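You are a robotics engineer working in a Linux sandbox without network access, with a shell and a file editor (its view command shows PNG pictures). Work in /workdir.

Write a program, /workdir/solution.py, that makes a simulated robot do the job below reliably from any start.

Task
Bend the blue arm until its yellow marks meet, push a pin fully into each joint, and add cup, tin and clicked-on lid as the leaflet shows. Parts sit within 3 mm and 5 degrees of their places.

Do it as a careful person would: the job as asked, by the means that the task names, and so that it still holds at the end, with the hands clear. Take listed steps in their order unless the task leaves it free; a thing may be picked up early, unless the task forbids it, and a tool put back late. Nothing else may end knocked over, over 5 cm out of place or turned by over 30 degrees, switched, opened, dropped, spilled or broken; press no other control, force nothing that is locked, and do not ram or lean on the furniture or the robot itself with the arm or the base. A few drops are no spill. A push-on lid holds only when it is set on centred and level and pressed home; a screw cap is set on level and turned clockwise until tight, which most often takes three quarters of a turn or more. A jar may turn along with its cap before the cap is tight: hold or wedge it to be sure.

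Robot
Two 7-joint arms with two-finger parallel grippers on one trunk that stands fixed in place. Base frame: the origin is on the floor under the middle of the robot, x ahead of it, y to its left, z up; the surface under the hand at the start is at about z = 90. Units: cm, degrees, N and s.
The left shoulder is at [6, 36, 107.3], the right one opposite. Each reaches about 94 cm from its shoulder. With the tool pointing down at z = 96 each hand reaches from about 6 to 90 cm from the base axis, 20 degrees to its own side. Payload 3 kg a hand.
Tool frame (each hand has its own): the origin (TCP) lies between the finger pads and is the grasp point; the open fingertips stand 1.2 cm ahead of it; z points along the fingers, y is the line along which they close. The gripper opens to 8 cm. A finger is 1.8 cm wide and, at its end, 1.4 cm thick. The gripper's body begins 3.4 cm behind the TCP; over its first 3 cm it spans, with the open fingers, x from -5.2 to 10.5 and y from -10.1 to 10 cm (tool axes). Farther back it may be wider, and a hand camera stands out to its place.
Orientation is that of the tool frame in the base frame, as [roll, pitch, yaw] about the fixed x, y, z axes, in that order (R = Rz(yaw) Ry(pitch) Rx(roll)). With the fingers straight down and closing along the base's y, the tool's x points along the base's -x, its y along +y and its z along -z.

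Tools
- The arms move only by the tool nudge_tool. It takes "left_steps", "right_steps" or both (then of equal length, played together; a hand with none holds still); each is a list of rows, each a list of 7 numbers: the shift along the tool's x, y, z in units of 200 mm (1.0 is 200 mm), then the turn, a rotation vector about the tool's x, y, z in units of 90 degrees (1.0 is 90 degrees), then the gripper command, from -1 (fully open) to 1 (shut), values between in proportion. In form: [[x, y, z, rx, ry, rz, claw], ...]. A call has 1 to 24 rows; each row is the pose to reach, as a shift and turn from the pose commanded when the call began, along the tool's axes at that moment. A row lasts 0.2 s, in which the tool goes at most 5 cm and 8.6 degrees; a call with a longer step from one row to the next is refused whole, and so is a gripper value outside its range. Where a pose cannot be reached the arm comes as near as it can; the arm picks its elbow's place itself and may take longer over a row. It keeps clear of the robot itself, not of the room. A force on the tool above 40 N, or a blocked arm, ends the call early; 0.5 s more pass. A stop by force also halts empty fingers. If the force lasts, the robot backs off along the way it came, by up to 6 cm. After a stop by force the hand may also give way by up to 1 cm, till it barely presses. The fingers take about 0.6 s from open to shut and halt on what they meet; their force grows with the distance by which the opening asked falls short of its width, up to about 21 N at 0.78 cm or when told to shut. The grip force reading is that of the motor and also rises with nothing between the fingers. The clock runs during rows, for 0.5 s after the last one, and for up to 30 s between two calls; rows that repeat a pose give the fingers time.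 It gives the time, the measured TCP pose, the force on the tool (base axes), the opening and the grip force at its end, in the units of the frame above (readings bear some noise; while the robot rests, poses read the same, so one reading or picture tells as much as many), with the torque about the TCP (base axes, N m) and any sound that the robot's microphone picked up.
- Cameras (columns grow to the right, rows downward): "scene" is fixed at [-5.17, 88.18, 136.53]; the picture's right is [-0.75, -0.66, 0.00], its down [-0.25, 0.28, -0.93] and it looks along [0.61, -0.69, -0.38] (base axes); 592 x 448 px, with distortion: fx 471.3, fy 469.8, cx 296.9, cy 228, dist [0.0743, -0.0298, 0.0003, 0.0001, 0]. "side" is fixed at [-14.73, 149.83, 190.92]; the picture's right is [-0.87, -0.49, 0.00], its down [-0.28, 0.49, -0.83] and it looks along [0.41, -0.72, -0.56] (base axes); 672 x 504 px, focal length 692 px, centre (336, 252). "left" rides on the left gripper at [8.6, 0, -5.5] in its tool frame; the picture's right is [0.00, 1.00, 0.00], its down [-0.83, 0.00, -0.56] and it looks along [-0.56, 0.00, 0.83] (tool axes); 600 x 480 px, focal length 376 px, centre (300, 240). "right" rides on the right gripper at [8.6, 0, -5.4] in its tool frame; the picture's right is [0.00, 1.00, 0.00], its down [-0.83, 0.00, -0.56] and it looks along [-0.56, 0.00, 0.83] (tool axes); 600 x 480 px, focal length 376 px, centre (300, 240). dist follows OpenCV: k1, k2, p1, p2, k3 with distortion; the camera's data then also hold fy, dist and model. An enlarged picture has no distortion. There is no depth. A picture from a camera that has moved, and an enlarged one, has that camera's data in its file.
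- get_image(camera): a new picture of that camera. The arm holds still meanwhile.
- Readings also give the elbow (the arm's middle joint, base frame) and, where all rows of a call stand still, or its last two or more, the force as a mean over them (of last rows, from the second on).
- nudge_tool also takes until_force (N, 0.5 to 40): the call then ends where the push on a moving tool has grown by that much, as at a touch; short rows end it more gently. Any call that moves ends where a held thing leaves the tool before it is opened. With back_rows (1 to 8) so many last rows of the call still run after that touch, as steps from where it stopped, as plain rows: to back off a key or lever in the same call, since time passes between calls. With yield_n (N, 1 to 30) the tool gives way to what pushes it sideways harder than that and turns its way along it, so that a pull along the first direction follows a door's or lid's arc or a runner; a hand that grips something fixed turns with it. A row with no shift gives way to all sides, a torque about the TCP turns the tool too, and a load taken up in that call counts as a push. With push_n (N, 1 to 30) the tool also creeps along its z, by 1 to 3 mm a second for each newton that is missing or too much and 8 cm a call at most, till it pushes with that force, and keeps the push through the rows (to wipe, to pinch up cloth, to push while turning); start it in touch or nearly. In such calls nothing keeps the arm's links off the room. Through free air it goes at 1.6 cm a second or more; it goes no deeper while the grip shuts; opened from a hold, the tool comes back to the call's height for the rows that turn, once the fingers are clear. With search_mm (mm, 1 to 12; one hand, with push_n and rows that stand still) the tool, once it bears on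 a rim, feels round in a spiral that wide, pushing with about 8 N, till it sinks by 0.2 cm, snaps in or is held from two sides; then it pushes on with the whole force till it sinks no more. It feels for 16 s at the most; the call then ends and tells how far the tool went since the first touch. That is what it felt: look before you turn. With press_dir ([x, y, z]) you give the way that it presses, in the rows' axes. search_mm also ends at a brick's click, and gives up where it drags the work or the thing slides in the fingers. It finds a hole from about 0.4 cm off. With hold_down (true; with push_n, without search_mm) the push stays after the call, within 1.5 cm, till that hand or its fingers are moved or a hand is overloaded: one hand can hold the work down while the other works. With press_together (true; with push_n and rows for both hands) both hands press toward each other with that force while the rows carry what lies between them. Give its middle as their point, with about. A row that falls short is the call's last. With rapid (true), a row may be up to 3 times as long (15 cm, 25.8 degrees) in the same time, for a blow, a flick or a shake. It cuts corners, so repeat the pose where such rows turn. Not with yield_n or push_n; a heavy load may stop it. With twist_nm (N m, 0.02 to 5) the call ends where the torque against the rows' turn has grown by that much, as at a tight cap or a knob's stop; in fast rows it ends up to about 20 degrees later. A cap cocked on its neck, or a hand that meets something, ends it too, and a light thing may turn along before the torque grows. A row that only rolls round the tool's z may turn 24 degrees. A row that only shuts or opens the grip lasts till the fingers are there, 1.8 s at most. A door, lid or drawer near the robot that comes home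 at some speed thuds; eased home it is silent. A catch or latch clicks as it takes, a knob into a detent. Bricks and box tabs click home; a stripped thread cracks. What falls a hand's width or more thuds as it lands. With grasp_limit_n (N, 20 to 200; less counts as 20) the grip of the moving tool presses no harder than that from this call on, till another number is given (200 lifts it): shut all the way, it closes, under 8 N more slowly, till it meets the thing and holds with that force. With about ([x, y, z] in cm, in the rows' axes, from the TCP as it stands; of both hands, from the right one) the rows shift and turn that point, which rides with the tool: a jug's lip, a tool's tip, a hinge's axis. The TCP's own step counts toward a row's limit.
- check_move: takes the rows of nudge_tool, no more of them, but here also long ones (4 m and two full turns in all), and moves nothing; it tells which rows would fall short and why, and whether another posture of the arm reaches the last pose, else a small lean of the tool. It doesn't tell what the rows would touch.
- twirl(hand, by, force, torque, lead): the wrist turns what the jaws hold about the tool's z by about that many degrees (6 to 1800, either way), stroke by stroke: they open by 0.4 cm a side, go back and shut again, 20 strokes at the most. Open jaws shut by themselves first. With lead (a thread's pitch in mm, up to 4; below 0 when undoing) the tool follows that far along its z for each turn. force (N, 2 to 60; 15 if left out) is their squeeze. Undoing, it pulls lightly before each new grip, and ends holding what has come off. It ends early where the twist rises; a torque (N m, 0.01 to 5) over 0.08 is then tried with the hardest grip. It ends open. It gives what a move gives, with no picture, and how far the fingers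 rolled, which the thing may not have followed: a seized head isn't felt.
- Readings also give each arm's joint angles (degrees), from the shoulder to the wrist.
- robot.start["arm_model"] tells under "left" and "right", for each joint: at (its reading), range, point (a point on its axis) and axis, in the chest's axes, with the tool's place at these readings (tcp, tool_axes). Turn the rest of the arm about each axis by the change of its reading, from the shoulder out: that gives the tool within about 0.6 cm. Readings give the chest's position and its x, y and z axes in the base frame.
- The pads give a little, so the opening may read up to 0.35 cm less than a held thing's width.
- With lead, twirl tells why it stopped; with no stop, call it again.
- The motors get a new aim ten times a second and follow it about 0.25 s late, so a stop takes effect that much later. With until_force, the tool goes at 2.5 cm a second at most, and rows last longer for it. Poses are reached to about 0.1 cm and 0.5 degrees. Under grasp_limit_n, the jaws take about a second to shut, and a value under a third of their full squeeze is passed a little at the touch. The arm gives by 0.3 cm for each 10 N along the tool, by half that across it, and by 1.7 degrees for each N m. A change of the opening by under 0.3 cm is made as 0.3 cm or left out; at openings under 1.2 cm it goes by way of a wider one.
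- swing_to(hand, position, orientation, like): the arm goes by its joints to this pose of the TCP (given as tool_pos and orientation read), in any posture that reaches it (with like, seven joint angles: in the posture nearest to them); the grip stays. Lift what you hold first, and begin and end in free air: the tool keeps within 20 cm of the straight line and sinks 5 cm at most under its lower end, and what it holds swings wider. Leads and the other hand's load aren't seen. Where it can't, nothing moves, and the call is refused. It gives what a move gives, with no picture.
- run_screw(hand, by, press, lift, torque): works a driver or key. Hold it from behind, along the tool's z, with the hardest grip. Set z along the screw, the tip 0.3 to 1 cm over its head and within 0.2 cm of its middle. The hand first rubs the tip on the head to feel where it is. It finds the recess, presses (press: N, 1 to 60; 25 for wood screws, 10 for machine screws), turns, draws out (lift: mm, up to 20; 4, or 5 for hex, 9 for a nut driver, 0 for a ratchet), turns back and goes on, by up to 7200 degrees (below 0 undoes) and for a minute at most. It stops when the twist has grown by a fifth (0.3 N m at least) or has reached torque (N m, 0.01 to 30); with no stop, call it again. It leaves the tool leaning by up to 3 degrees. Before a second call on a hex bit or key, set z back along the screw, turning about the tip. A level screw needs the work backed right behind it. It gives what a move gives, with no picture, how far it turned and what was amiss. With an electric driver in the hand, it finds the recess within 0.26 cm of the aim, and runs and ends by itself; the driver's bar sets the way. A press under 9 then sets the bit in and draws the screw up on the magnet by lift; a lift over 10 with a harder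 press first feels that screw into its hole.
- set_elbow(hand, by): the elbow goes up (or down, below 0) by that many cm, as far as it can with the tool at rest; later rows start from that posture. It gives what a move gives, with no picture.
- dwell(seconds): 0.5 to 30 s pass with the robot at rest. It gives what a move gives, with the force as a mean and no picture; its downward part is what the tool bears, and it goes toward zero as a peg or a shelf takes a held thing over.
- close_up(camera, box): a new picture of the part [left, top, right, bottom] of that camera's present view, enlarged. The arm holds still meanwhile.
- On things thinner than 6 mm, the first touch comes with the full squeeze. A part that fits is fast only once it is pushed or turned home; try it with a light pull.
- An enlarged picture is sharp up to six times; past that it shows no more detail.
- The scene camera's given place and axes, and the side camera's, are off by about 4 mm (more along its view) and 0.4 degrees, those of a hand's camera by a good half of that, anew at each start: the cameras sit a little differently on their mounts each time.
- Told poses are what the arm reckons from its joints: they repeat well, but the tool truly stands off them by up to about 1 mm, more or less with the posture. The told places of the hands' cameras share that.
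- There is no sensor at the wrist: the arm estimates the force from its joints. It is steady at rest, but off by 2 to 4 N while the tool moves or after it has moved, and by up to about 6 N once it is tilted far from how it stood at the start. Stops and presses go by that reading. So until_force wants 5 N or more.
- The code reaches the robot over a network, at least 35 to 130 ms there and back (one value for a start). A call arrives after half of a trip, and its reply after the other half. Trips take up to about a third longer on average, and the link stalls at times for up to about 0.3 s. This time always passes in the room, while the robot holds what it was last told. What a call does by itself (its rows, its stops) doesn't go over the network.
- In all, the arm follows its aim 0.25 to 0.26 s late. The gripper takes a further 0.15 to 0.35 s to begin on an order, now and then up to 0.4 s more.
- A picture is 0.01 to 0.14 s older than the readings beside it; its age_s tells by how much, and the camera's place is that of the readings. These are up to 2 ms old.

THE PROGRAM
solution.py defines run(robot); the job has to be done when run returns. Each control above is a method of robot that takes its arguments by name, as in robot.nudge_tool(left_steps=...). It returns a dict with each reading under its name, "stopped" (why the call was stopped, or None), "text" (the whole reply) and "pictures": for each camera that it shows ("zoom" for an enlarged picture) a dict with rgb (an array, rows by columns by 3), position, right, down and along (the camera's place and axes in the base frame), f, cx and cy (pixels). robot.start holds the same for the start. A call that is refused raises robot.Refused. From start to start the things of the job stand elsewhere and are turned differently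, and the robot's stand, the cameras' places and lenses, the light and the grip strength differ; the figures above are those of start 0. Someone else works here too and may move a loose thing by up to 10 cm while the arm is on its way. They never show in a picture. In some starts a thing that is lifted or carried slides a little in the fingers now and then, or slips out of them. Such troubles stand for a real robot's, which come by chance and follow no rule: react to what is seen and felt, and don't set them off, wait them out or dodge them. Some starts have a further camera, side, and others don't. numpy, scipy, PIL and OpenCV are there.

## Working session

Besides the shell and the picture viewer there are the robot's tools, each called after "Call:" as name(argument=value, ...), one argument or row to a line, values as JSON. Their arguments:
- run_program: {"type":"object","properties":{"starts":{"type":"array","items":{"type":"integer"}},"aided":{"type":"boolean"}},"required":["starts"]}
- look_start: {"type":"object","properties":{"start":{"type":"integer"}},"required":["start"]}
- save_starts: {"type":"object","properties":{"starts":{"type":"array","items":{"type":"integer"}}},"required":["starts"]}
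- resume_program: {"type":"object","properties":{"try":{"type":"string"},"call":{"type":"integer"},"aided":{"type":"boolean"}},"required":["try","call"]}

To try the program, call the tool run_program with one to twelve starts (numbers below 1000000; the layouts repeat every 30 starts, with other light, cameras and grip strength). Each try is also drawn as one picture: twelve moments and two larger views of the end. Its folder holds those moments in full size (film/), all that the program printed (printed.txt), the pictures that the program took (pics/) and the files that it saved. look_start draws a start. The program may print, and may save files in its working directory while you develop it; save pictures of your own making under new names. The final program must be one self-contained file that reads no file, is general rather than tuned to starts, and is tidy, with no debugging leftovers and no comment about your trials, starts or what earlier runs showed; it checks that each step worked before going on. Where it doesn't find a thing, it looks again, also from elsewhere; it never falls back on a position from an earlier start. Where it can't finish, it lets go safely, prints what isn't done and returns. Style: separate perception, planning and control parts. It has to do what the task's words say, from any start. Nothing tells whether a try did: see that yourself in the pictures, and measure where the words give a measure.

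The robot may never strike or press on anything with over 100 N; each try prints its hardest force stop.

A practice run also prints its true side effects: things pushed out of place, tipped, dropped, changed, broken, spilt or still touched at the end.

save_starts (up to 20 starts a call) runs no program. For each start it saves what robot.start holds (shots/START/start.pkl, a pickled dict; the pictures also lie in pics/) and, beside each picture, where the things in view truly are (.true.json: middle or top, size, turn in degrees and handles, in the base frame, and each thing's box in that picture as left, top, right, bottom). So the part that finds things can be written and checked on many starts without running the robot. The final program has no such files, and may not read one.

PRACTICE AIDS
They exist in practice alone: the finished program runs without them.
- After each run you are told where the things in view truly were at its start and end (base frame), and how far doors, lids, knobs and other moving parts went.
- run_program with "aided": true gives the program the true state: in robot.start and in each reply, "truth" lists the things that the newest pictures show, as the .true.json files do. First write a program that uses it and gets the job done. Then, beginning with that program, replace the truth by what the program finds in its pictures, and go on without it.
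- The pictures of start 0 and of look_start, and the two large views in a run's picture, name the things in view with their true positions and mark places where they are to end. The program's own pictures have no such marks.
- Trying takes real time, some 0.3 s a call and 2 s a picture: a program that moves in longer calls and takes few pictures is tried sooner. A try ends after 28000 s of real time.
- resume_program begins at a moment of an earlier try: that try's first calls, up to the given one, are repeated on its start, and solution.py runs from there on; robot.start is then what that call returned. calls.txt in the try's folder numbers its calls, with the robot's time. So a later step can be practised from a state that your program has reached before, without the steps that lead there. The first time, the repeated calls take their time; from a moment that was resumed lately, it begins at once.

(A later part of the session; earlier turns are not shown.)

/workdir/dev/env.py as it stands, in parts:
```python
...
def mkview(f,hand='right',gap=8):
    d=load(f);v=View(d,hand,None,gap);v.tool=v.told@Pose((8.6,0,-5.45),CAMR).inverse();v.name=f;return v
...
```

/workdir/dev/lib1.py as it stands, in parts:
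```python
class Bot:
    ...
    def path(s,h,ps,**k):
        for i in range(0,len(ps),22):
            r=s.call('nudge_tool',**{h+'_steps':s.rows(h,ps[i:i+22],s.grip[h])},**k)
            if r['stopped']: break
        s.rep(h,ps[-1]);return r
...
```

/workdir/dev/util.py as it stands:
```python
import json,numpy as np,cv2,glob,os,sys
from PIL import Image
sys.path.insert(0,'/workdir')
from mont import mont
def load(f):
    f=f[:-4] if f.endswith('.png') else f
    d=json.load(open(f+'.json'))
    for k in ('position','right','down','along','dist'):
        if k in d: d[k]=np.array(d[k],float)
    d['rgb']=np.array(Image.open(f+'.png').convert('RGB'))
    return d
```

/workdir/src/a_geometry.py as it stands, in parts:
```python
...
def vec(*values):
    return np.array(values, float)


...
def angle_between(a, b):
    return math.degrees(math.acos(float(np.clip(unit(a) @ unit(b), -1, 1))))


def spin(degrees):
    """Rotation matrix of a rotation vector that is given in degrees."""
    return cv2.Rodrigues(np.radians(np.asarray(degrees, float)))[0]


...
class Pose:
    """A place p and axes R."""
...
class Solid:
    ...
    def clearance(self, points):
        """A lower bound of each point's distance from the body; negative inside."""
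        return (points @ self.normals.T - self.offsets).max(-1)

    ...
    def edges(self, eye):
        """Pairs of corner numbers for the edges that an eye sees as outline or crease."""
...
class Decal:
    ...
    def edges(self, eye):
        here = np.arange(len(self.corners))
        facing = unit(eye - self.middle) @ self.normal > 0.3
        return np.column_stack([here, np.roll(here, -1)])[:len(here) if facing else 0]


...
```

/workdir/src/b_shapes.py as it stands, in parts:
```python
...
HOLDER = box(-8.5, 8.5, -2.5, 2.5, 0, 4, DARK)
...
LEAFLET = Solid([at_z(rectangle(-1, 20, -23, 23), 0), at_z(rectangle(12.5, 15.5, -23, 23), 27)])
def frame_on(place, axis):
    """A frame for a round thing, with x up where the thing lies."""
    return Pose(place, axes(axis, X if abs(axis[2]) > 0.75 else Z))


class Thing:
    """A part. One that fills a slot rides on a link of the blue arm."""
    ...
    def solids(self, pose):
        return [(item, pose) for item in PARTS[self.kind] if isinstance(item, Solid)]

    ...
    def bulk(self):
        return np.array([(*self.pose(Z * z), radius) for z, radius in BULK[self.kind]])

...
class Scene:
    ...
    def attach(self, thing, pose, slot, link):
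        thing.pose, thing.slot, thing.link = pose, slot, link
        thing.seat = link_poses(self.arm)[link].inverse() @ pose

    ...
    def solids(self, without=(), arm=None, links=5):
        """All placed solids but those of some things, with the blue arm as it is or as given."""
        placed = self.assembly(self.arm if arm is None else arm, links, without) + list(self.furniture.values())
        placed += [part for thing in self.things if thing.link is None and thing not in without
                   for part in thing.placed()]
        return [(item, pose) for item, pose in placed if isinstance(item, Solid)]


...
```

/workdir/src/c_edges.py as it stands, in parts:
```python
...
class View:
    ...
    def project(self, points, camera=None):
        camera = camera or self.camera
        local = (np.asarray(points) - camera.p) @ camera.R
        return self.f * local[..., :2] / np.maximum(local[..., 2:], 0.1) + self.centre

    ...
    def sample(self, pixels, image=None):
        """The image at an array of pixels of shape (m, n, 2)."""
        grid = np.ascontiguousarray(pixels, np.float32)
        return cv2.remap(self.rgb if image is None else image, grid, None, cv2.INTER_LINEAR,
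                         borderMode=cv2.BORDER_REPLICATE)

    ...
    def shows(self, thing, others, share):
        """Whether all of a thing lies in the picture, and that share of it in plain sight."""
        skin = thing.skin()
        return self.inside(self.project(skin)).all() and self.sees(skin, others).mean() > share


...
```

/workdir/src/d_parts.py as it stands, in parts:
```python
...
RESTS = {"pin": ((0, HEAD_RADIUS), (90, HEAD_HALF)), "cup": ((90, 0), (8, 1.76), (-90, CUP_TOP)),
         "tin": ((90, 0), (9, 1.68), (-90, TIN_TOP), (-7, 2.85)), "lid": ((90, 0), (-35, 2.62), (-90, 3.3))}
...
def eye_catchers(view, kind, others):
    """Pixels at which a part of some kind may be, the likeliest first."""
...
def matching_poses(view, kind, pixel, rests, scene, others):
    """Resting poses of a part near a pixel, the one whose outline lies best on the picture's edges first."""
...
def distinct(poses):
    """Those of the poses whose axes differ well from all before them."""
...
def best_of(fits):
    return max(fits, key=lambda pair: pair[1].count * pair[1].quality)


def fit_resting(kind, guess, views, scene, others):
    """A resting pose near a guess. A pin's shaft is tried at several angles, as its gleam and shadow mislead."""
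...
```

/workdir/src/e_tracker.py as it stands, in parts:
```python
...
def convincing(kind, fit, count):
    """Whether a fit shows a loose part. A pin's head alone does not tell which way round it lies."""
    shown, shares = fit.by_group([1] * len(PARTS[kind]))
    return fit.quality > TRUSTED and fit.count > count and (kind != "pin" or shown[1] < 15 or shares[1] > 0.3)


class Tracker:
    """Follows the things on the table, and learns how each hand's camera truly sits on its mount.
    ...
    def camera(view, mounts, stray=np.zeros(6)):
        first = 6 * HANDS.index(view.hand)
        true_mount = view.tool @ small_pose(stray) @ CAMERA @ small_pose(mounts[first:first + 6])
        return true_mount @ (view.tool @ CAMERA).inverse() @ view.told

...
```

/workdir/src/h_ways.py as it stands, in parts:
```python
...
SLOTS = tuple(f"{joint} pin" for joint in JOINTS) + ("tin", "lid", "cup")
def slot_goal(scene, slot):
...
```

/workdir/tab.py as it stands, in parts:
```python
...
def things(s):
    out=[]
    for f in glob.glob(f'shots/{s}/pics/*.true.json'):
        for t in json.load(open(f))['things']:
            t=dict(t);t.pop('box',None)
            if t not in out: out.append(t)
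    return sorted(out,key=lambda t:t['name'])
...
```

```bash
cd /workdir; for f in runs/03[5-9]*/log.txt; do grep -A9 "^pick lid" $f | grep "  grip" | tr '\n' ' ' ; echo $f; done; ls runs/039_start14/pics | tail -40 | tr '\n' ' '; tail -5 runs/039_start14/calls.txt | cut -c1-200
```

```text
runs/037_start13/log.txt
  grip 2.11 [1.20 0.50 1.10] runs/039_start14/log.txt
  grip 1.64 [0.90 -1.00 6.10] runs/039_start42/log.txt
  grip 1.66 [-0.90 -1.70 2.60]   grip 1.63 [0.30 -2.00 1.10] runs/039_start43/log.txt
  grip 1.65 [-1.50 -1.10 6.20]   grip 1.67 [-2.40 0.90 5.00] runs/039_start44/log.txt
  grip 1.65 [0.50 -0.50 -0.40] runs/039_start45/log.txt
  grip 1.69 [0.90 1.00 4.90] runs/039_start46/log.txt
  grip 1.62 [1.50 0.10 5.40] runs/039_start47/log.txt
  grip 1.64 [0.50 1.20 5.00] runs/039_start61/log.txt
418_right.json 418_right.png 422_left.json 422_left.png 433_right.json 433_right.png 435_right.json 435_right.png 437_right.json 437_right.png 447_right.json 447_right.png 449_right.json 449_right.png 454_left.json 454_left.png 466_right.json 466_right.png 468_right.json 468_right.png 470_right.json 470_right.png 472_right.json 472_right.png 482_right.json 482_right.png 484_right.json 484_right.png 486_right.json 486_right.png 488_right.json 488_right.png 498_left.json 498_left.png 503_right.json 503_right.png 507_left.json 507_left.png 518_right.json 518_right.png 458 1370.8 s swing_to
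459 1373.2 s swing_to
460 1375.4 s swing_to
461 1375.4 s get_image
462 1384.9 s swing_to
```

```bash
cd /workdir; grep -n "" runs/039_start14/calls.txt | sed -n 175,235p | cut -c1-120; ls runs/039_start14/pics | grep png | tr '\n' ' '; cat mont.py
```

```text
175:175 390.6 s swing_to
176:176 392.6 s swing_to
177:177 392.7 s get_image
178:178 395.1 s nudge_tool
179:179 399.7 s nudge_tool
180:180 399.8 s get_image
181:181 403.4 s nudge_tool
182:182 404.9 s nudge_tool
183:183 407.9 s nudge_tool
184:184 407.9 s get_image
185:185 408.5 s close_up
186:186 413.5 s swing_to
187:187 415.7 s swing_to
188:188 420.5 s swing_to
189:189 421.8 s swing_to
190:190 421.8 s get_image
191:191 422.4 s close_up
192:192 428.6 s nudge_tool
193:193 428.6 s get_image
194:194 430.0 s nudge_tool
195:195 433.4 s nudge_tool
196:196 434.9 s nudge_tool
197:197 437.5 s nudge_tool
198:198 439.4 s nudge_tool
199:199 439.5 s get_image
200:200 443.1 s swing_to
201:201 443.1 s get_image
202:202 446.0 s nudge_tool
203:203 449.9 s nudge_tool
204:204 450.0 s get_image
205:205 452.9 s nudge_tool
206:206 454.4 s nudge_tool
207:207 457.4 s nudge_tool
208:208 457.4 s get_image
209:209 457.9 s close_up
210:210 463.3 s swing_to
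211:211 463.4 s get_image
212:212 464.3 s close_up
213:213 471.1 s nudge_tool
214:214 471.2 s get_image
215:215 472.9 s nudge_tool
216:216 477.4 s nudge_tool
217:217 478.8 s nudge_tool
218:218 480.8 s nudge_tool
219:219 482.5 s nudge_tool
220:220 486.8 s nudge_tool
221:221 487.9 s nudge_tool
222:222 490.1 s nudge_tool
223:223 491.8 s swing_to
224:224 493.5 s nudge_tool
225:225 493.6 s get_image
226:226 499.1 s swing_to
227:227 499.2 s get_image
228:228 501.4 s nudge_tool
229:229 505.3 s nudge_tool
230:230 505.4 s get_image
231:231 508.4 s nudge_tool
232:232 510.5 s nudge_tool
233:233 513.5 s nudge_tool
234:234 513.5 s get_image
235:235 514.0 s close_up
000_left.png 000_right.png 000_scene.png 000_side.png 007_right.png 009_right.png 012_right.png 017_left.png 019_left.png 022_left.png 026_right.png 039_right.png 043_left.png 057_right.png 060_right.png 076_right.png 080_right.png 092_right.png 094_right.png 106_right.png 109_right.png 112_right.png 117_right.png 118_zoom.png 122_right.png 123_zoom.png 125_right.png 141_left.png 145_left.png 148_left.png 153_left.png 154_zoom.png 157_left.png 158_zoom.png 161_left.png 175_right.png 180_left.png 183_left.png 188_left.png 189_zoom.png 192_left.png 193_zoom.png 195_left.png 207_right.png 211_right.png 214_right.png 218_right.png 219_zoom.png 226_right.png 227_zoom.png 229_right.png 236_right.png 238_right.png 241_right.png 245_right.png 246_zoom.png 249_right.png 250_zoom.png 252_right.png 264_right.png 266_right.png 269_right.png 273_right.png 274_zoom.png 277_right.png 278_zoom.png 280_right.png 289_right.png 291_right.png 294_right.png 298_right.png 299_zoom.png 304_right.png 308_left.png 310_left.png 313_left.png 315_left.png 317_left.png 319_left.png 321_left.png 324_left.png 326_left.png 328_left.png 331_left.png 335_right.png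 339_left.png 342_left.png 344_left.png 346_left.png 348_left.png 352_left.png 355_right.png 358_right.png 361_left.png 364_left.png 368_left.png 372_right.png 375_right.png 377_right.png 384_right.png 387_right.png 389_right.png 396_right.png 398_right.png 401_right.png 408_right.png 410_right.png 412_right.png 414_right.png 418_right.png 422_left.png 433_right.png 435_right.png 437_right.png 447_right.png 449_right.png 454_left.png 466_right.png 468_right.png 470_right.png 472_right.png 482_right.png 484_right.png 486_right.png 488_right.png 498_left.png 503_right.png 507_left.png 518_right.png import sys
from PIL import Image, ImageDraw
def mont(files,out,cols=3,scale=1.0,labels=None):
    ims=[Image.open(f).convert('RGB') if isinstance(f,str) else f for f in files]
    ims=[i.resize((int(i.width*scale),int(i.height*scale)),Image.LANCZOS) for i in ims]
    w=max(i.width for i in ims);h=max(i.height for i in ims)
    rows=(len(ims)+cols-1)//cols
    M=Image.new('RGB',(w*cols,h*rows))
    d=ImageDraw.Draw(M)
    for k,i in enumerate(ims):
        M.paste(i,((k%cols)*w,(k//cols)*h))
        l=labels[k] if labels else (files[k][-32:] if isinstance(files[k],str) else str(k))
        d.text(((k%cols)*w+3,(k//cols)*h+3),l,fill=(255,255,0))
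    M.save(out)
if __name__=='__main__':
    mont(sys.argv[4:],sys.argv[1],int(sys.argv[2]),float(sys.argv[3]))
```

```bash
cd /workdir; P=runs/039_start14/pics; python3 mont.py /tmp/m.png 3 0.8 $P/291_right.png $P/294_right.png $P/298_right.png $P/299_zoom.png $P/377_right.png $P/389_right.png
```

```text
(no output)
```

View /tmp/m.png

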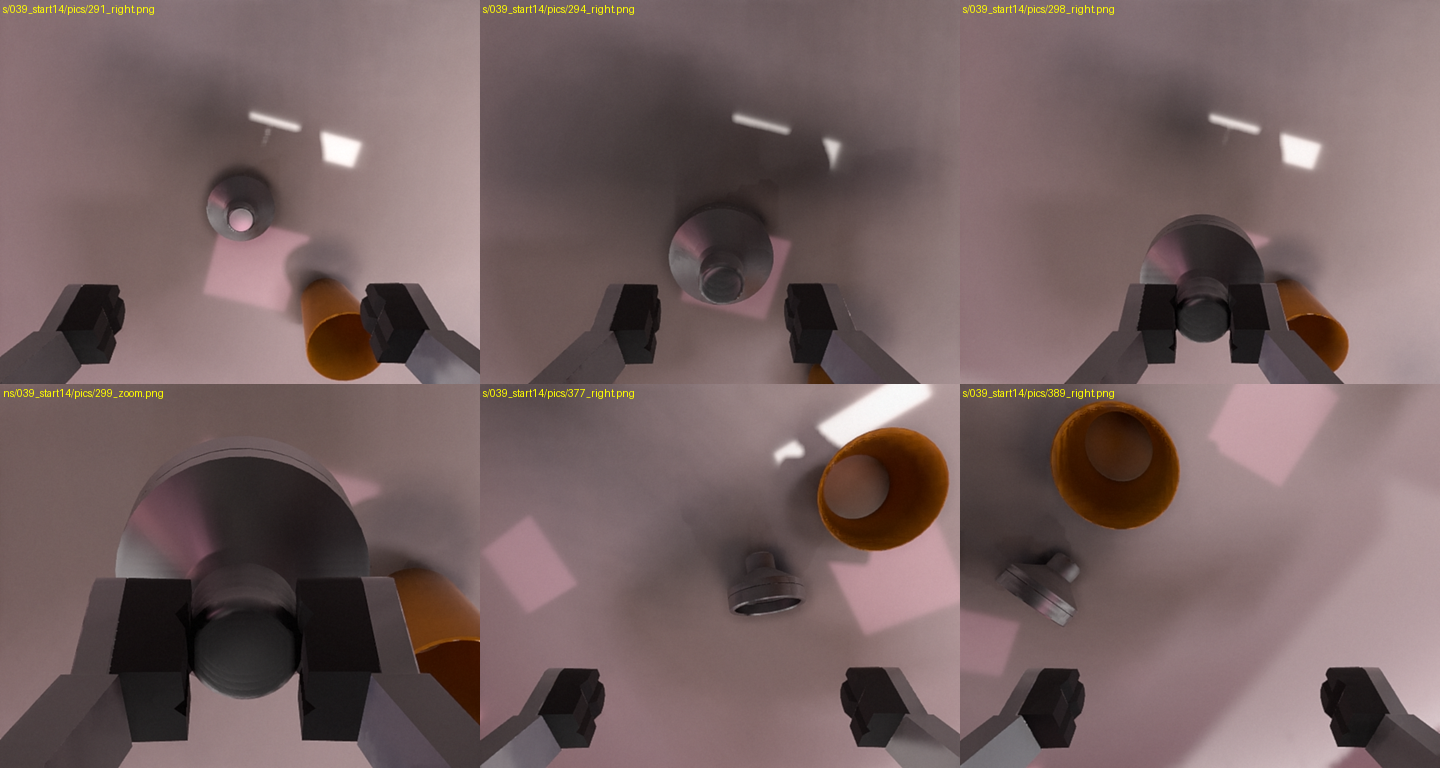

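```bash
cd /workdir/dev; cat env.py tscene.py sw7.py; cat ../runs/039_start14/pics/304_right.json | head -c 1500; cat s_drop.py
```

```text
from util import *
import pickle
for f in sorted(glob.glob('/workdir/src/*.py')): exec(compile(open(f).read(),f,'exec'))
def start(s): return pickle.load(open(f'/workdir/shots/{s}/start.pkl','rb'))
def chains(s):
    st=start(s);ch=Pose(st['chest position'],np.array(st['chest axes']).T)
    return {h:Chain(st['arm_model'][h],ch) for h in HANDS}
CAMR=np.column_stack([[0,1,0],unit([-0.8265,0,-0.5629]),unit([-0.5629,0,0.8265])])
def mkview(f,hand='right',gap=8):
    d=load(f);v=View(d,hand,None,gap);v.tool=v.told@Pose((8.6,0,-5.45),CAMR).inverse();v.name=f;return v
def draw(e,agree=None,k=1):
    im=np.clip(255*(e.view.rgb/255)**0.7,0,255).astype(np.uint8);im=cv2.resize(im,None,fx=k,fy=k,interpolation=cv2.INTER_CUBIC)
    for i,p in enumerate(e.pixels):
        c=(0,255,0) if agree is not None and agree[i] else (255,0,0)
        cv2.circle(im,tuple(int(round(a*16)) for a in (p+.5)*k-.5),12,c,-1,cv2.LINE_AA,4)
    return Image.fromarray(im)
def log(*a): pass
def truth_scene(truth):
    sc=Scene();T={}
    for t in truth:
        n=t['name'];c=np.array(t['centre'],float)
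        T[n]=t
        if 'pin holder' in n: sc.furniture['holder']=(HOLDER,Pose(c-2*Z,spin(Z*t['yaw'])))
        elif 'leaflet' in n:
            R=spin(Z*(t['yaw']+90));sc.furniture['leaflet']=(LEAFLET,Pose(vec(c[0],c[1],90)-R@X*9.6,R))
        elif 'locking pin' in n:
            u=heading(t['yaw']+90);sc.things.append(Thing('pin',frame_on(c-1.8*u,u)))
        else:
            for k in ('tin','lid','cup'):
                if n.endswith(k): sc.things.append(Thing(k,frame_on(vec(c[0],c[1],90),Z)))
    p=T['blue turret']['pivot']
    sc.arm=vec(p[0],p[1],90,0,*[T['blue '+k]['now'] for k in ('turret','upper arm','forearm','wrist')])
    return sc
from env import *
exec(open('tscene.py').read())
np.set_printoptions(linewidth=200,suppress=True,precision=0)
for s,a,b,at in ((135,vec(67,9,-7,116,-17,56,101),vec(47.6, 31.4, 7.3, 81.4, -12.6, 85.1, -5.1),(39.3,11.4)),
                  (137,vec(-50.8,-50.2,92.4,113.8,38.2,69.2,76.3),vec(-88.8, -30.4, 123.0, 97.4, 20.5, 89.9, -14.3),(42.3,7.1))):
    st=start(s);P=Planner(st);ch=P.chains['right'];B=ch.tool(b)
    sc=truth_scene(st['truth'] if 'truth' in st else json.load(open(f'/workdir/shots/{s}/pics/000_scene.true.json'))['things']);sc.arm[4:]=(.4,.1,.1,.1)
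    pin=min(sc.loose('pin'),key=lambda t:np.linalg.norm(t.middle[:2]-at))
    hold=min([h for h in HOLDS['pin'] if h.fitting],key=lambda h:np.linalg.norm(h.seat.z-vec(-.97,0,.26)))
    pin.pose=ch.tool(a)@hold.seat
    post={'right':a,'left':vec(-9.6, -40.2, -12.0, 120.5, -7.9, 98.9, -20.1)}
    T=Transfers(P,sc,lambda h:post)
    for k in range(12):
        way=T.onward('right',pin,hold,[slot_goal(sc,'turret pin')]);step=way.steps[0]
        r=[a]+P.route('right',way.joints,post,step)
        L=np.vstack([np.linspace(x,y,30) for x,y in zip(r,r[1:])]);S=P.swing_slack('right',L,post,step)
        d=min((ch.tool(q).distance(B) for q in L),key=lambda d:d[0]+d[1]/4)
        print(way.choice,*r[1:],'slack %.1f ends %.1f %.1f nearest %.1f cm %.0f deg'%(S.min(),S[0],S[-1],*d))
{"position": [33.93, -15.89, 121.06], "right": [-0.3362, 0.9047, 0.2617], "down": [0.6103, -0.0024, 0.7922], "along": [0.7173, 0.4261, -0.5513], "f": 376.0, "cx": 300.0, "cy": 240.0, "age_s": 0.135}

def run(robot):
    job = Job(robot); w = job.worker
    w.survey(np.zeros(3))
    job.scene.things = [t for t in job.scene.things if t.kind != "pin"]
    for slot in SLOTS[:4]:
        t = Thing("pin", slot_goal(job.scene, slot).pose); job.scene.things.append(t); w.seat(t, slot)
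    job.corrections.update({j: 2 for j in JOINTS})
    done, real = set(), w.place
    def place(way):
        kind = w.held.kind
        if kind in done: return real(way)
        done.add(kind); hand = w.carrier
        turn = {"tin": 65, "lid": 25, "cup": -75}[kind]
        hand.go(Pose(hand.aim.p + vec(-6, -4, 2), hand.aim.R))
        hand.go(hand.aim @ Pose(R=spin(Y * -abs(turn) * (1 if kind != "cup" else -1))))
        hand.set_gap(8.0); log("DROPPED", kind)
        w.feel_load()
    w.place = place
    job.run()
```

```bash
cd /workdir; cat src/c_edges.py
```

```text
# --------------------------------------------------------------------------
# Perception: pictures, and fitting shapes to the edges in them
# --------------------------------------------------------------------------


class View:
    """A picture of a hand's camera, with the tool's pose and the fingers' opening."""

    def __init__(self, picture, hand, tool, gap):
        self.hand, self.tool, self.gap = hand, tool, gap
        self.rgb = picture["rgb"].astype(np.float32)
        self.f = float(picture["f"])
        self.centre = vec(picture["cx"] - 0.5, picture["cy"] - 0.5)
        self.size = vec(self.rgb.shape[1], self.rgb.shape[0])
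        told = np.column_stack([picture["right"], picture["down"], picture["along"]])
        self.told = Pose(picture["position"], Rotation.from_matrix(told).as_matrix())
        self.camera = self.told
        self.shows_arm = False

    def project(self, points, camera=None):
        camera = camera or self.camera
        local = (np.asarray(points) - camera.p) @ camera.R
        return self.f * local[..., :2] / np.maximum(local[..., 2:], 0.1) + self.centre

    def rays(self, pixels):
        flat = (np.asarray(pixels, float) - self.centre) / self.f
        return np.concatenate([flat, np.ones(flat.shape[:-1] + (1,))], -1) @ self.camera.R.T

    def on_level(self, pixels, height):
        rays = self.rays(pixels)
        return self.camera.p + rays * (height - self.camera.p[2]) / np.minimum(rays[..., 2:], -1e-3)

    def inside(self, pixels, margin=2):
        return ((pixels > margin) & (pixels < self.size - 1 - margin)).all(-1)

    def sample(self, pixels, image=None):
        """The image at an array of pixels of shape (m, n, 2)."""
        grid = np.ascontiguousarray(pixels, np.float32)
        return cv2.remap(self.rgb if image is None else image, grid, None, cv2.INTER_LINEAR,
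                         borderMode=cv2.BORDER_REPLICATE)

    def fingers(self):
        return [] if self.gap is None else [(solid, self.tool) for solid in finger_solids(self.gap, 0.15)]

    def mask(self, placed):
        """The pixels that the fingers and the placed solids cover."""
        covered = np.zeros(self.rgb.shape[:2], np.uint8)
        for item, pose in self.fingers() + list(placed):
            corners = pose(item.corners)
            if ((corners - self.camera.p) @ self.camera.z).max() > 1:
                outline = cv2.convexHull(np.clip(self.project(corners), -3e4, 3e4).round().astype(np.int32))
                cv2.fillConvexPoly(covered, outline, 1)
        return cv2.dilate(covered, np.ones((3, 3))) > 0

    def at(self, image, points):
        """The image's values at an array of points of shape (m, n, 3); NaN outside the picture."""
        pixels = self.project(points)
        return np.where(self.inside(pixels, 0), self.sample(pixels, image), np.nan)

    def sees(self, points, others=()):
        """Which points lie in the picture and are hidden neither by fingers nor by the others."""
        rays = points - self.camera.p
        depth = first_hit(self.fingers() + list(others), self.camera.p, rays)[0]
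        return self.inside(self.project(points)) & (depth > 1 - 0.2 / np.linalg.norm(rays, axis=1))

    def shows(self, thing, others, share):
        """Whether all of a thing lies in the picture, and that share of it in plain sight."""
        skin = thing.skin()
        return self.inside(self.project(skin)).all() and self.sees(skin, others).mean() > share


def tinted(rgb, tint):
    return np.log(rgb + 8.0) @ np.asarray(tint, np.float32)


def first_hit(placed, eye, rays):
    """For each ray, how far along it the first of the placed solids is, and that one's number."""
    depth = np.full((len(placed) + 1, len(rays)), np.inf)
    for i, (item, pose) in enumerate(placed):
        if isinstance(item, Solid):
            depth[i] = item.hit((eye - pose.p) @ pose.R, rays @ pose.R)
    return depth.min(0), depth.argmin(0)


def corners_of(placed):
    return np.vstack([pose(item.corners) for item, pose in placed])


class Edges:
    """Points on the edges of placed shapes that a view should show, and where it does show them."""

    def __init__(self, view, placed, others=(), spacing=0.4):
        self.view = view
        eye = view.camera.p
        ends, share, pieces, owner, first = [], [], [], [], 0
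        for i, (item, pose) in enumerate(placed):
            if item.tint is not None:
                pairs = item.edges((eye - pose.p) @ pose.R)
                length = np.linalg.norm(item.corners[pairs[:, 0]] - item.corners[pairs[:, 1]], axis=1)
                count = np.ceil(length / (spacing if isinstance(item, Solid) else spacing / 2)).astype(int)
                ends.append(np.repeat(pairs, count, 0) + first)
                share += [(np.arange(c) + 0.5) / c for c in count]
                pieces.append(np.repeat(count, count))
                owner.append(np.full(count.sum(), i))
            first += len(item.corners)
        self.ends, self.owner = np.vstack(ends), np.concatenate(owner)
        self.share = np.concatenate(share + [np.zeros(0)])[:, None]
        corners = corners_of(placed)
        self.pixels = view.project(self.points(corners))
        along = view.project(corners[self.ends[:, 1]]) - view.project(corners[self.ends[:, 0]])
        self.lengths = np.linalg.norm(along, axis=1) / np.concatenate(pieces)
        normals = unit(np.column_stack([along[:, 1], -along[:, 0]]))
        middles = view.project(np.array([pose(item.middle) for item, pose in placed]))[self.owner]
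        self.normals = normals * np.sign((normals * (self.pixels - middles)).sum(1))[:, None]
        self.tints = np.array([item.tint or METAL for item, _ in placed], np.float32)[self.owner]
        self.depth = (self.points(corners) - eye) @ view.camera.z
        self.keep(view.inside(self.pixels, 4) & (self.depth > 3))
        self.keep(view.sees(self.points(corners), list(placed) + list(others)))
        beyond = view.rays(self.pixels + self.normals * (0.08 * view.f / self.depth)[:, None])
        blockers = list(placed) + view.fingers()
        depth, behind = first_hit(blockers, eye, beyond)
        kinds = [item.tint for item, _ in placed] + [None] * len(view.fingers())
        alike = np.array([isinstance(placed[o][0], Solid) and not placed[o][0].creases
                          and kinds[o] == kinds[b] for o, b in zip(self.owner, behind)], bool)
        self.keep(np.isinf(depth) | (~alike & (depth > self.depth - 0.5)))
        self.found = np.zeros(len(self.pixels), bool)
        self.seen = self.pixels

    def keep(self, chosen):
        for name in ("ends", "share", "owner", "pixels", "lengths", "normals", "tints", "depth"):
            setattr(self, name, getattr(self, name)[chosen])

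    def points(self, corners):
        return corners[self.ends[:, 0]] * (1 - self.share) + corners[self.ends[:, 1]] * self.share

    def search(self, reach):
        """Look for each edge up to reach (cm) to either side of where it is expected."""
        if not len(self.pixels):
            return self
        view = self.view
        span = max(2.5, reach * view.f / np.median(self.depth))
        step = max(0.5, span / 24)
        pad = max(3, round(2.0 * max(1.0, view.f / 800) / step))
        half = math.ceil(span / step) + pad
        offsets = np.arange(-half, half + 1) * step
        grid = self.pixels[:, None] + offsets[:, None] * self.normals[:, None]
        across = (self.normals @ vec((0, 1), (-1, 0)))[:, None]
        colours = sum(view.sample(grid + across * k) for k in (-1.5, -0.5, 0.5, 1.5)) / 4
        logs = np.log(colours + 8.0)
        sums = np.cumsum(np.pad(logs, ((0, 0), (1, 0), (0, 0))), 1)
        k = np.arange(pad, len(offsets) - pad)
        jump = ((sums[:, k] - sums[:, k - pad]) - (sums[:, k + 1 + pad] - sums[:, k + 1])) / pad
        bare = ~self.tints.any(1)
        strength = np.where(bare[:, None], 1.5 * np.abs(jump).mean(2), np.einsum("mkc,mc->mk", jump, self.tints))
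        score = np.sqrt(np.maximum(strength, 0)) * np.exp(-0.5 * (offsets[k] / (1.2 * span)) ** 2)
        best = score.argmax(1)
        rows = np.arange(len(best))
        window = colours[rows[:, None], k[best][:, None] + np.arange(-pad, pad + 1)]
        change = window[:, 0] - window[:, -1]
        slope = np.maximum(-np.einsum("mkc,mc->mk", np.diff(window, axis=1), change), 0) ** 2
        fine = (slope * (np.arange(-pad, pad) + 0.5)).sum(1) / np.maximum(slope.sum(1), 1e-9)
        self.found = (strength[rows, best] > 0.07) & (best > 0) & (best < len(k) - 1)
        self.seen = self.pixels + self.normals * (offsets[k[best]] + fine * step)[:, None]
        return self

    def misfit(self, corners, camera):
        """How far (cm) each edge point lies from the edge that was found for it."""
        off = ((self.view.project(self.points(corners), camera) - self.seen) * self.normals).sum(1)
        return off * self.depth / self.view.f


class Fit:
    """The result of fit_edges: values, their covariance, and the number, length and share of edges that agree."""

    def __init__(self, values, covariance, edges, agree):
        self.values, self.covariance, self.edges, self.agree = values, covariance, edges, agree
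        self.count = int(sum(a.sum() for a in agree))
        self.length = sum(e.lengths[a].sum() for e, a in zip(edges, agree))
        self.quality = self.count / max(1, sum(len(a) for a in agree))

    def by_group(self, sizes):
        """For consecutive groups of so many shapes: how many edge points show, and which share of them agrees."""
        group = np.repeat(np.arange(len(sizes)), sizes)[np.concatenate([edges.owner for edges in self.edges])]
        shown = np.bincount(group, minlength=len(sizes))
        return shown, np.bincount(group, np.concatenate(self.agree), len(sizes)) / np.maximum(shown, 1)


def fit_edges(views, shape, prior, covariance, reaches, camera=None, others=(), spacing=0.4, tolerance=0.06):
    """Move shape(values) until its edges lie on those in the views.

    camera(values, number) gives a view's camera where that is being estimated too.
    """
    values = np.array(prior, float)
    stiffness = np.linalg.inv(covariance)
    camera = camera or (lambda _, i: views[i].camera)

    def misfits(v):
        corners = corners_of(shape(v))
        return [e.misfit(corners, camera(v, i)) for i, e in enumerate(edges)]

    for reach in reaches:
        for i, view in enumerate(views):
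            view.camera = camera(values, i)
        edges = [Edges(view, shape(values), others, spacing).search(reach) for view in views]
        found = np.concatenate([e.found for e in edges])
        noise = np.concatenate([np.maximum(0.025, 0.4 * e.depth / e.view.f)
                                * math.sqrt(max(1.0, len(e.depth) / 30)) for e in edges])
        start = np.concatenate(misfits(values))
        slopes = np.column_stack([(np.concatenate(misfits(values + 1e-3 * d)) - start) / 1e-3
                                  for d in np.eye(len(values))])
        change = np.zeros(len(values))
        for scale in (1.0, 0.5, 0.3, 0.2, 0.2):
            off = start + slopes @ change
            weight = found / noise ** 2 / (1 + (off / max(0.04, scale * reach)) ** 2) ** 2
            normal = slopes.T @ (weight[:, None] * slopes) + stiffness
            change = -np.linalg.solve(normal, slopes.T @ (weight * start) + stiffness @ (values - prior))
        values = values + change
    for i, view in enumerate(views):
        view.camera = camera(values, i)
    agree = [e.found & (np.abs(off) < np.maximum(tolerance, 0.9 * e.depth / e.view.f))
             for e, off in zip(edges, misfits(values))]
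    return Fit(values, np.linalg.inv(normal), edges, agree)
```

```bash
cd /workdir/dev; cat > gh1.py <<'E'
from env import *
import sys,multiprocessing as mp
np.set_printoptions(linewidth=200,suppress=True,precision=2)
def scene():
    T=Tracker();sc=T.scene
    sc.arm=vec(58.52,3.48,90.0,0,1.0,0.2,0.5,0.45)
    T.mounts=vec(0.04,0.05,0.13,-0.17,0.25,-0.04,-0.13,-0.01,0.50,0.21,-0.14,0.17)
    sc.furniture={'holder':(HOLDER,Pose((55,26,90),spin(Z*90))),'leaflet':(LEAFLET,Pose((79.09,24.62,90),spin(Z*-1)))}
    for slot in SLOTS[:5]:
        g=slot_goal(sc,slot);t=Thing(slot.split()[-1],g.pose);sc.things.append(t);sc.attach(t,g.pose,slot,g.link)
    sc.things.append(Thing('cup',frame_on(vec(47.69,-30.04,90),Z)))
    return T
def work(f):
    T=scene();sc=T.scene
    hand='left' if 'left' in f else 'right'
    view=mkview(f[:-4],hand) if not os.path.exists(f[:-4]+'.jsonx') else None
    view.camera=T.camera(view,T.mounts)
    out=[]
    for kind in ('lid','tin'):
      for rests in (RESTS[kind][:1],RESTS[kind][1:]):
        for pixel in eye_catchers(view,kind,sc.solids()):
            fits=[fit_resting(kind,g,[view],sc,sc.solids()) for g in distinct(matching_poses(view,kind,pixel,rests,sc,sc.solids()))[:3]]
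            if fits:
                pose,fit=best_of(fits);th=Thing(kind,pose)
                if convincing(kind,fit,25) and view.shows(th,sc.solids(),0.4) and clearance(th.bulk(),sc.solids())>-0.7:
                    out.append('%s %s %s rise %d q %.2f n %d len %.0f dist %.0f'%(os.path.basename(f),kind,pose.p,90-angle_between(pose.z,Z),fit.quality,fit.count,fit.length,np.linalg.norm(pose.p-view.camera.p)))
    return out
import os
fs=[f for f in sorted(glob.glob('/workdir/runs/039_start14/pics/*.png')) if int(os.path.basename(f)[:3])>=304 and 'zoom' not in f]
with mp.Pool(os.cpu_count()) as p:
    for o in p.map(work,fs):
        for l in o: print(l)
E
sed -n 1,30p util.py; nproc
```

```text
import json,numpy as np,cv2,glob,os,sys
from PIL import Image
sys.path.insert(0,'/workdir')
from mont import mont
def load(f):
    f=f[:-4] if f.endswith('.png') else f
    d=json.load(open(f+'.json'))
    for k in ('position','right','down','along','dist'):
        if k in d: d[k]=np.array(d[k],float)
    d['rgb']=np.array(Image.open(f+'.png').convert('RGB'))
    return d
2
```

```bash
cd /workdir/dev; time OMP_NUM_THREADS=1 python3 gh1.py
```

```text
304_right.png lid [83.93 64.94 90.  ] rise 90 q 0.64 n 79 len 60 dist 100
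304_right.png tin [76.43 59.84 91.68] rise 9 q 0.59 n 77 len 60 dist 91
310_left.png tin [65.71 57.14 91.68] rise 9 q 0.54 n 71 len 168 dist 35
313_left.png lid [87.88 61.88 92.62] rise -35 q 0.75 n 97 len 123 dist 52
313_left.png lid [77.59 61.88 92.62] rise -35 q 0.66 n 84 len 119 dist 45
313_left.png lid [56.41 70.65 92.62] rise -35 q 0.52 n 64 len 139 dist 32
313_left.png lid [57.18 61.87 92.62] rise -35 q 0.63 n 82 len 145 dist 36
313_left.png lid [53.2  61.86 92.62] rise -35 q 0.63 n 81 len 156 dist 36
313_left.png tin [86.02 69.69 91.68] rise 9 q 0.52 n 68 len 97 dist 49
313_left.png tin [59.05 75.11 92.85] rise -7 q 0.55 n 74 len 169 dist 31
315_left.png tin [73.86 50.48 92.85] rise -7 q 0.60 n 47 len 92 dist 36
339_left.png lid [65.12 10.97 93.37] rise -35 q 0.55 n 70 len 120 dist 39
361_left.png lid [65.78 10.48 93.37] rise -29 q 0.58 n 74 len 121 dist 48
372_right.png lid [ 51.28 -37.52  92.62] rise -35 q 0.95 n 37 len 95 dist 40
375_right.png lid [ 51.3  -37.51  92.62] rise -35 q 0.78 n 100 len 189 dist 35
377_right.png lid [ 51.23 -37.5   92.62] rise -35 q 0.73 n 93 len 331 dist 19
384_right.png lid [ 45.81 -39.39  92.62] rise -35 q 0.61 n 70 len 152 dist 34
384_right.png lid [ 45.85 -40.12  92.62] rise -35 q 0.62 n 71 len 156 dist 34
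384_right.png tin [ 46.47 -39.77  97.  ] rise -90 q 0.55 n 49 len 112 dist 30
384_right.png tin [ 46.52 -39.78  97.  ] rise -90 q 0.56 n 49 len 113 dist 30
387_right.png lid [ 47.   -39.65  90.  ] rise 90 q 0.54 n 73 len 152 dist 37
387_right.png lid [ 46.12 -40.06  92.62] rise -35 q 0.60 n 70 len 140 dist 34
389_right.png lid [ 46.02 -40.12  92.62] rise -35 q 0.79 n 74 len 286 dist 20
396_right.png lid [ 47.73 -34.34  92.62] rise -35 q 0.65 n 72 len 171 dist 37
408_right.png lid [ 40.94 -32.45  90.  ] rise 90 q 0.53 n 71 len 141 dist 39
408_right.png lid [ 39.27 -33.03  92.62] rise -35 q 0.79 n 86 len 183 dist 36
408_right.png lid [ 39.27 -33.03  92.62] rise -35 q 0.77 n 85 len 180 dist 36
410_right.png lid [ 39.38 -32.97  92.62] rise -35 q 0.88 n 90 len 402 dist 17
410_right.png lid [ 39.4  -32.93  92.62] rise -35 q 0.77 n 81 len 353 dist 17
412_right.png lid [ 39.8  -33.72  90.  ] rise 90 q 0.52 n 70 len 141 dist 37
414_right.png lid [ 39.24 -33.11  92.62] rise -35 q 0.67 n 70 len 154 dist 35
414_right.png lid [ 39.24 -33.11  92.62] rise -35 q 0.69 n 72 len 159 dist 35
418_right.png lid [ 39.27 -33.08  92.62] rise -35 q 0.78 n 81 len 186 dist 34
418_right.png lid [ 39.27 -33.07  92.62] rise -35 q 0.79 n 82 len 189 dist 34
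422_left.png lid [ 38.64 -33.14  92.62] rise -35 q 0.69 n 70 len 327 dist 18
422_left.png lid [ 38.95 -32.97  92.62] rise -35 q 0.67 n 67 len 311 dist 18
422_left.png tin [ 44.58 -33.59  91.68] rise 9 q 0.53 n 115 len 336 dist 22
422_left.png tin [ 84.41 -56.81  91.68] rise 9 q 0.52 n 89 len 113 dist 62
433_right.png lid [ 44.59 -37.3   92.62] rise -35 q 0.66 n 79 len 158 dist 37
435_right.png lid [ 44.64 -37.24  92.62] rise -35 q 0.66 n 83 len 163 dist 34
435_right.png lid [ 44.64 -37.24  92.62] rise -35 q 0.66 n 83 len 164 dist 34
437_right.png lid [ 44.51 -37.27  92.62] rise -35 q 0.75 n 82 len 331 dist 19
447_right.png lid [ 39.22 -35.07  92.62] rise -35 q 0.76 n 79 len 175 dist 36
447_right.png lid [ 39.23 -35.06  92.62] rise -35 q 0.75 n 78 len 174 dist 36
447_right.png tin [ 44.28 -33.2   91.68] rise 9 q 0.53 n 117 len 150 dist 39
449_right.png lid [ 39.27 -35.04  92.62] rise -35 q 0.65 n 70 len 157 dist 34
449_right.png lid [ 39.27 -35.05  92.62] rise -35 q 0.64 n 69 len 155 dist 34
449_right.png tin [ 38.38 -34.84  90.  ] rise 90 q 0.54 n 98 len 182 dist 37
454_left.png lid [ 39.06 -34.5   92.62] rise -35 q 0.67 n 86 len 322 dist 18
468_right.png lid [ 45.06 -37.1   92.62] rise -35 q 0.57 n 69 len 140 dist 37
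470_right.png lid [ 44.99 -37.05  92.62] rise -35 q 0.63 n 81 len 157 dist 34
472_right.png lid [ 44.88 -37.07  92.62] rise -35 q 0.72 n 91 len 337 dist 19
482_right.png lid [ 39.82 -35.24  90.  ] rise 90 q 0.54 n 74 len 169 dist 38
482_right.png lid [ 39.82 -35.24  90.  ] rise 90 q 0.55 n 75 len 171 dist 38
482_right.png lid [ 38.65 -35.54  92.62] rise -35 q 0.69 n 72 len 162 dist 36
482_right.png lid [ 38.65 -35.54  92.62] rise -35 q 0.68 n 71 len 160 dist 36
482_right.png tin [ 37.68 -35.82  90.  ] rise 90 q 0.52 n 96 len 185 dist 38
484_right.png lid [ 38.62 -35.48  92.62] rise -35 q 0.63 n 76 len 284 dist 20
486_right.png lid [ 38.68 -35.51  92.62] rise -35 q 0.68 n 73 len 164 dist 34
486_right.png lid [ 38.68 -35.5   92.62] rise -35 q 0.67 n 72 len 162 dist 34
486_right.png tin [ 37.77 -35.26  90.  ] rise 90 q 0.54 n 98 len 177 dist 36
486_right.png tin [ 37.77 -35.26  90.  ] rise 90 q 0.54 n 98 len 177 dist 36
488_right.png lid [ 39.59 -35.42  90.  ] rise 90 q 0.65 n 80 len 331 dist 21
488_right.png lid [ 39.58 -35.42  90.  ] rise 90 q 0.65 n 80 len 330 dist 21
488_right.png lid [ 38.82 -35.46  92.62] rise -35 q 0.65 n 73 len 330 dist 18
488_right.png lid [ 39.86 -35.07  92.62] rise -35 q 0.53 n 64 len 267 dist 18
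498_left.png lid [ 38.27 -30.53  92.62] rise -35 q 0.74 n 83 len 172 dist 37
498_left.png lid [ 38.23 -30.55  92.62] rise -35 q 0.67 n 74 len 152 dist 37
503_right.png lid [ 38.33 -31.26  90.  ] rise 90 q 0.61 n 81 len 166 dist 37
503_right.png lid [ 38.6  -31.85  93.3 ] rise -90 q 0.59 n 59 len 140 dist 34
518_right.png lid [ 30.43 -34.14  92.62] rise -35 q 0.71 n 79 len 177 dist 34
518_right.png lid [ 30.96 -34.58  92.62] rise -35 q 0.53 n 66 len 135 dist 34
real	6m49.469s
user	12m32.844s
sys	0m18.484s
```

```bash
cd /workdir; P=runs/039_start14/pics; python3 mont.py /tmp/m.png 3 0.8 $P/304_right.png $P/313_left.png $P/339_left.png $P/408_right.png $P/488_right.png $P/503_right.png
```

```text
(no output)
```

View /tmp/m.png

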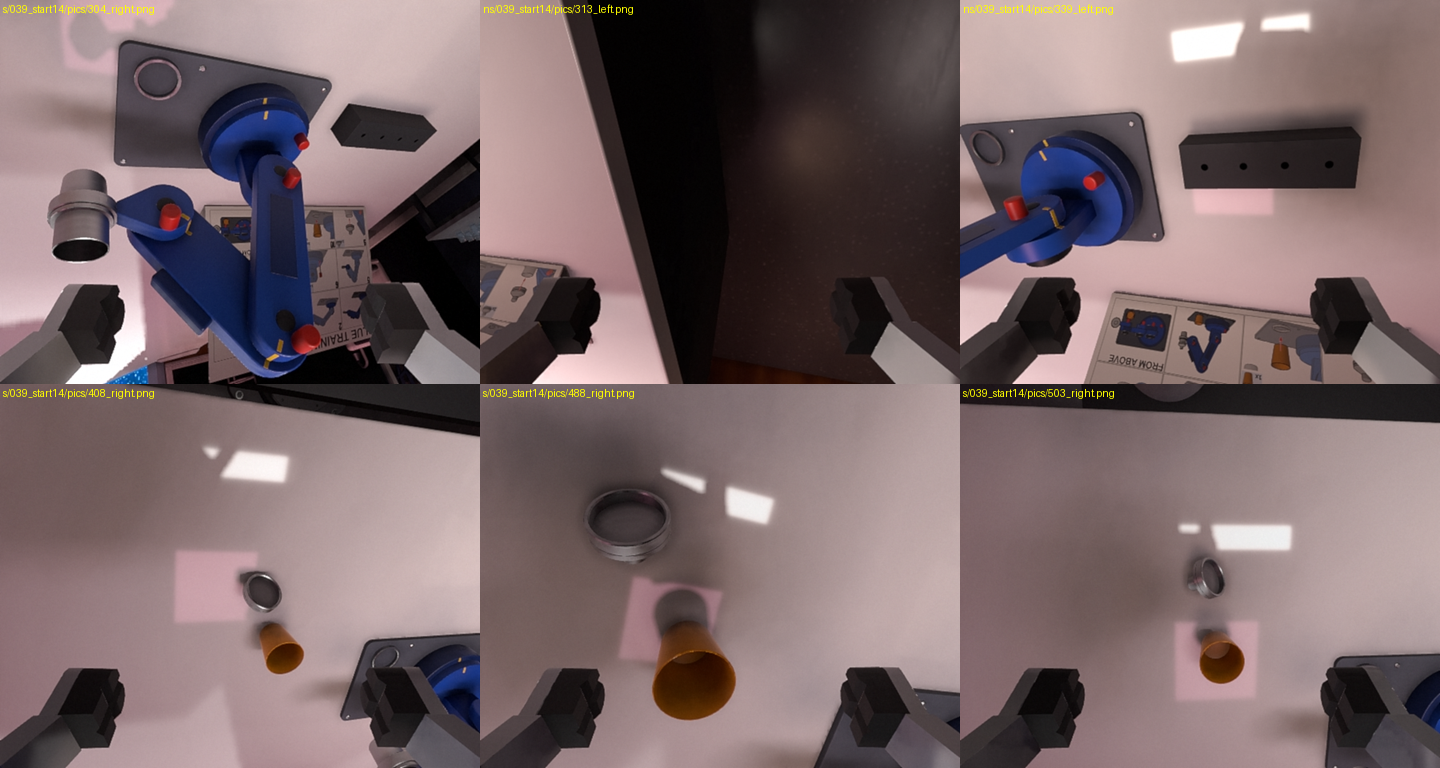

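```bash
cd /workdir/dev; cat > gh2.py <<'E'
exec(open('gh1.py').read().split('def work')[0])
cases=[('304_right','lid',(83.93,64.94,90),90),('310_left','tin',(65.71,57.14,91.68),9),('313_left','lid',(87.88,61.88,92.62),-35),('313_left','lid',(57.18,61.87,92.62),-35),('315_left','tin',(73.86,50.48,92.85),-7),
('339_left','lid',(65.12,10.97,93.37),-35),('361_left','lid',(65.78,10.48,93.37),-35),('384_right','lid',(45.85,-40.12,92.62),-35),('468_right','lid',(45.06,-37.1,92.62),-35),('484_right','lid',(38.62,-35.48,92.62),-35),('488_right','lid',(38.8,-35.48,92.62),-35),('503_right','lid',(38.3,-31.2,92.62),-35),('291_right','lid',(41.75,-38.3,90),90),('007_right','lid',(41.9,-38.4,90),90),('007_right','tin',(50.4,-47.6,90),90)]
for name,kind,p,rise in cases:
    T=scene();sc=T.scene
    view=mkview('/workdir/runs/039_start14/pics/'+name,name.split('_')[1]);view.camera=T.camera(view,T.mounts)
    px=view.project(vec(*p)-Z*0.5)
    for rests in (RESTS[kind][:1],RESTS[kind][1:]):
        fits=[fit_resting(kind,g,[view],sc,sc.solids()) for g in distinct(matching_poses(view,kind,px,rests,sc,sc.solids()))[:3]]
        if not fits: continue
        pose,fit=best_of(fits);e=fit.edges[0];a=fit.agree[0]
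        d=np.abs(view.sample((e.seen+1.5*e.normals)[None])[0]-view.sample((e.seen-1.5*e.normals)[None])[0]).mean(1)
        print(name,kind,pose.p,'rise %d q %.2f n %d'%(90-angle_between(pose.z,Z),fit.quality,fit.count),'contrast',np.percentile(d[a],[25,50,75]),'level',view.sample(e.pixels[None])[0].mean())
E
time python3 gh2.py
```

```text
304_right lid [83.95 64.97 90.  ] rise 90 q 0.63 n 77 contrast [ 4.72 14.15 27.28] level 19.553596
304_right lid [77.06 57.22 92.62] rise -35 q 0.49 n 65 contrast [ 3.32 14.73 51.94] level 25.67807
310_left tin [67.18 59.95 90.  ] rise 90 q 0.25 n 42 contrast [ 1.38  2.3  63.3 ] level 18.426443
310_left tin [67.35 56.32 97.  ] rise -90 q 0.46 n 41 contrast [35.61 39.6  46.65] level 101.79319
313_left lid [89.87 63.03 90.  ] rise 90 q 0.30 n 40 contrast [ 1.19  1.81 11.7 ] level 8.757922
313_left lid [89.58 61.88 92.62] rise -35 q 0.65 n 85 contrast [22.09 42.25 44.08] level 13.693735
313_left lid [56.9  59.98 90.  ] rise 90 q 0.20 n 27 contrast [ 0.95  1.14 16.21] level 35.631
313_left lid [56.66 61.87 92.62] rise -35 q 0.67 n 87 contrast [ 1.99 37.95 38.86] level 11.264145Traceback (most recent call last):
  File "/workdir/dev/gh2.py", line 12, in <module>
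    d=np.abs(view.sample((e.seen+1.5*e.normals)[None])[0]-view.sample((e.seen-1.5*e.normals)[None])[0]).mean(1)
             ~~~~~~~~~~~^^^^^^^^^^^^^^^^^^^^^^^^^^^^^^
  File "/workdir/src/c_edges.py", line 41, in sample
    return cv2.remap(self.rgb if image is None else image, grid, None, cv2.INTER_LINEAR,
           ~~~~~~~~~^^^^^^^^^^^^^^^^^^^^^^^^^^^^^^^^^^^^^^^^^^^^^^^^^^^^^^^^^^^^^^^^^^^^
                     borderMode=cv2.BORDER_REPLICATE)
                     ^^^^^^^^^^^^^^^^^^^^^^^^^^^^^^^^
cv2.error: OpenCV(4.12.0) /io/opencv/modules/imgproc/src/imgwarp.cpp:1703: error: (-215:Assertion failed) !_map1.empty() in function 'remap'


real	0m4.690s
user	0m4.778s
sys	0m0.252s
```

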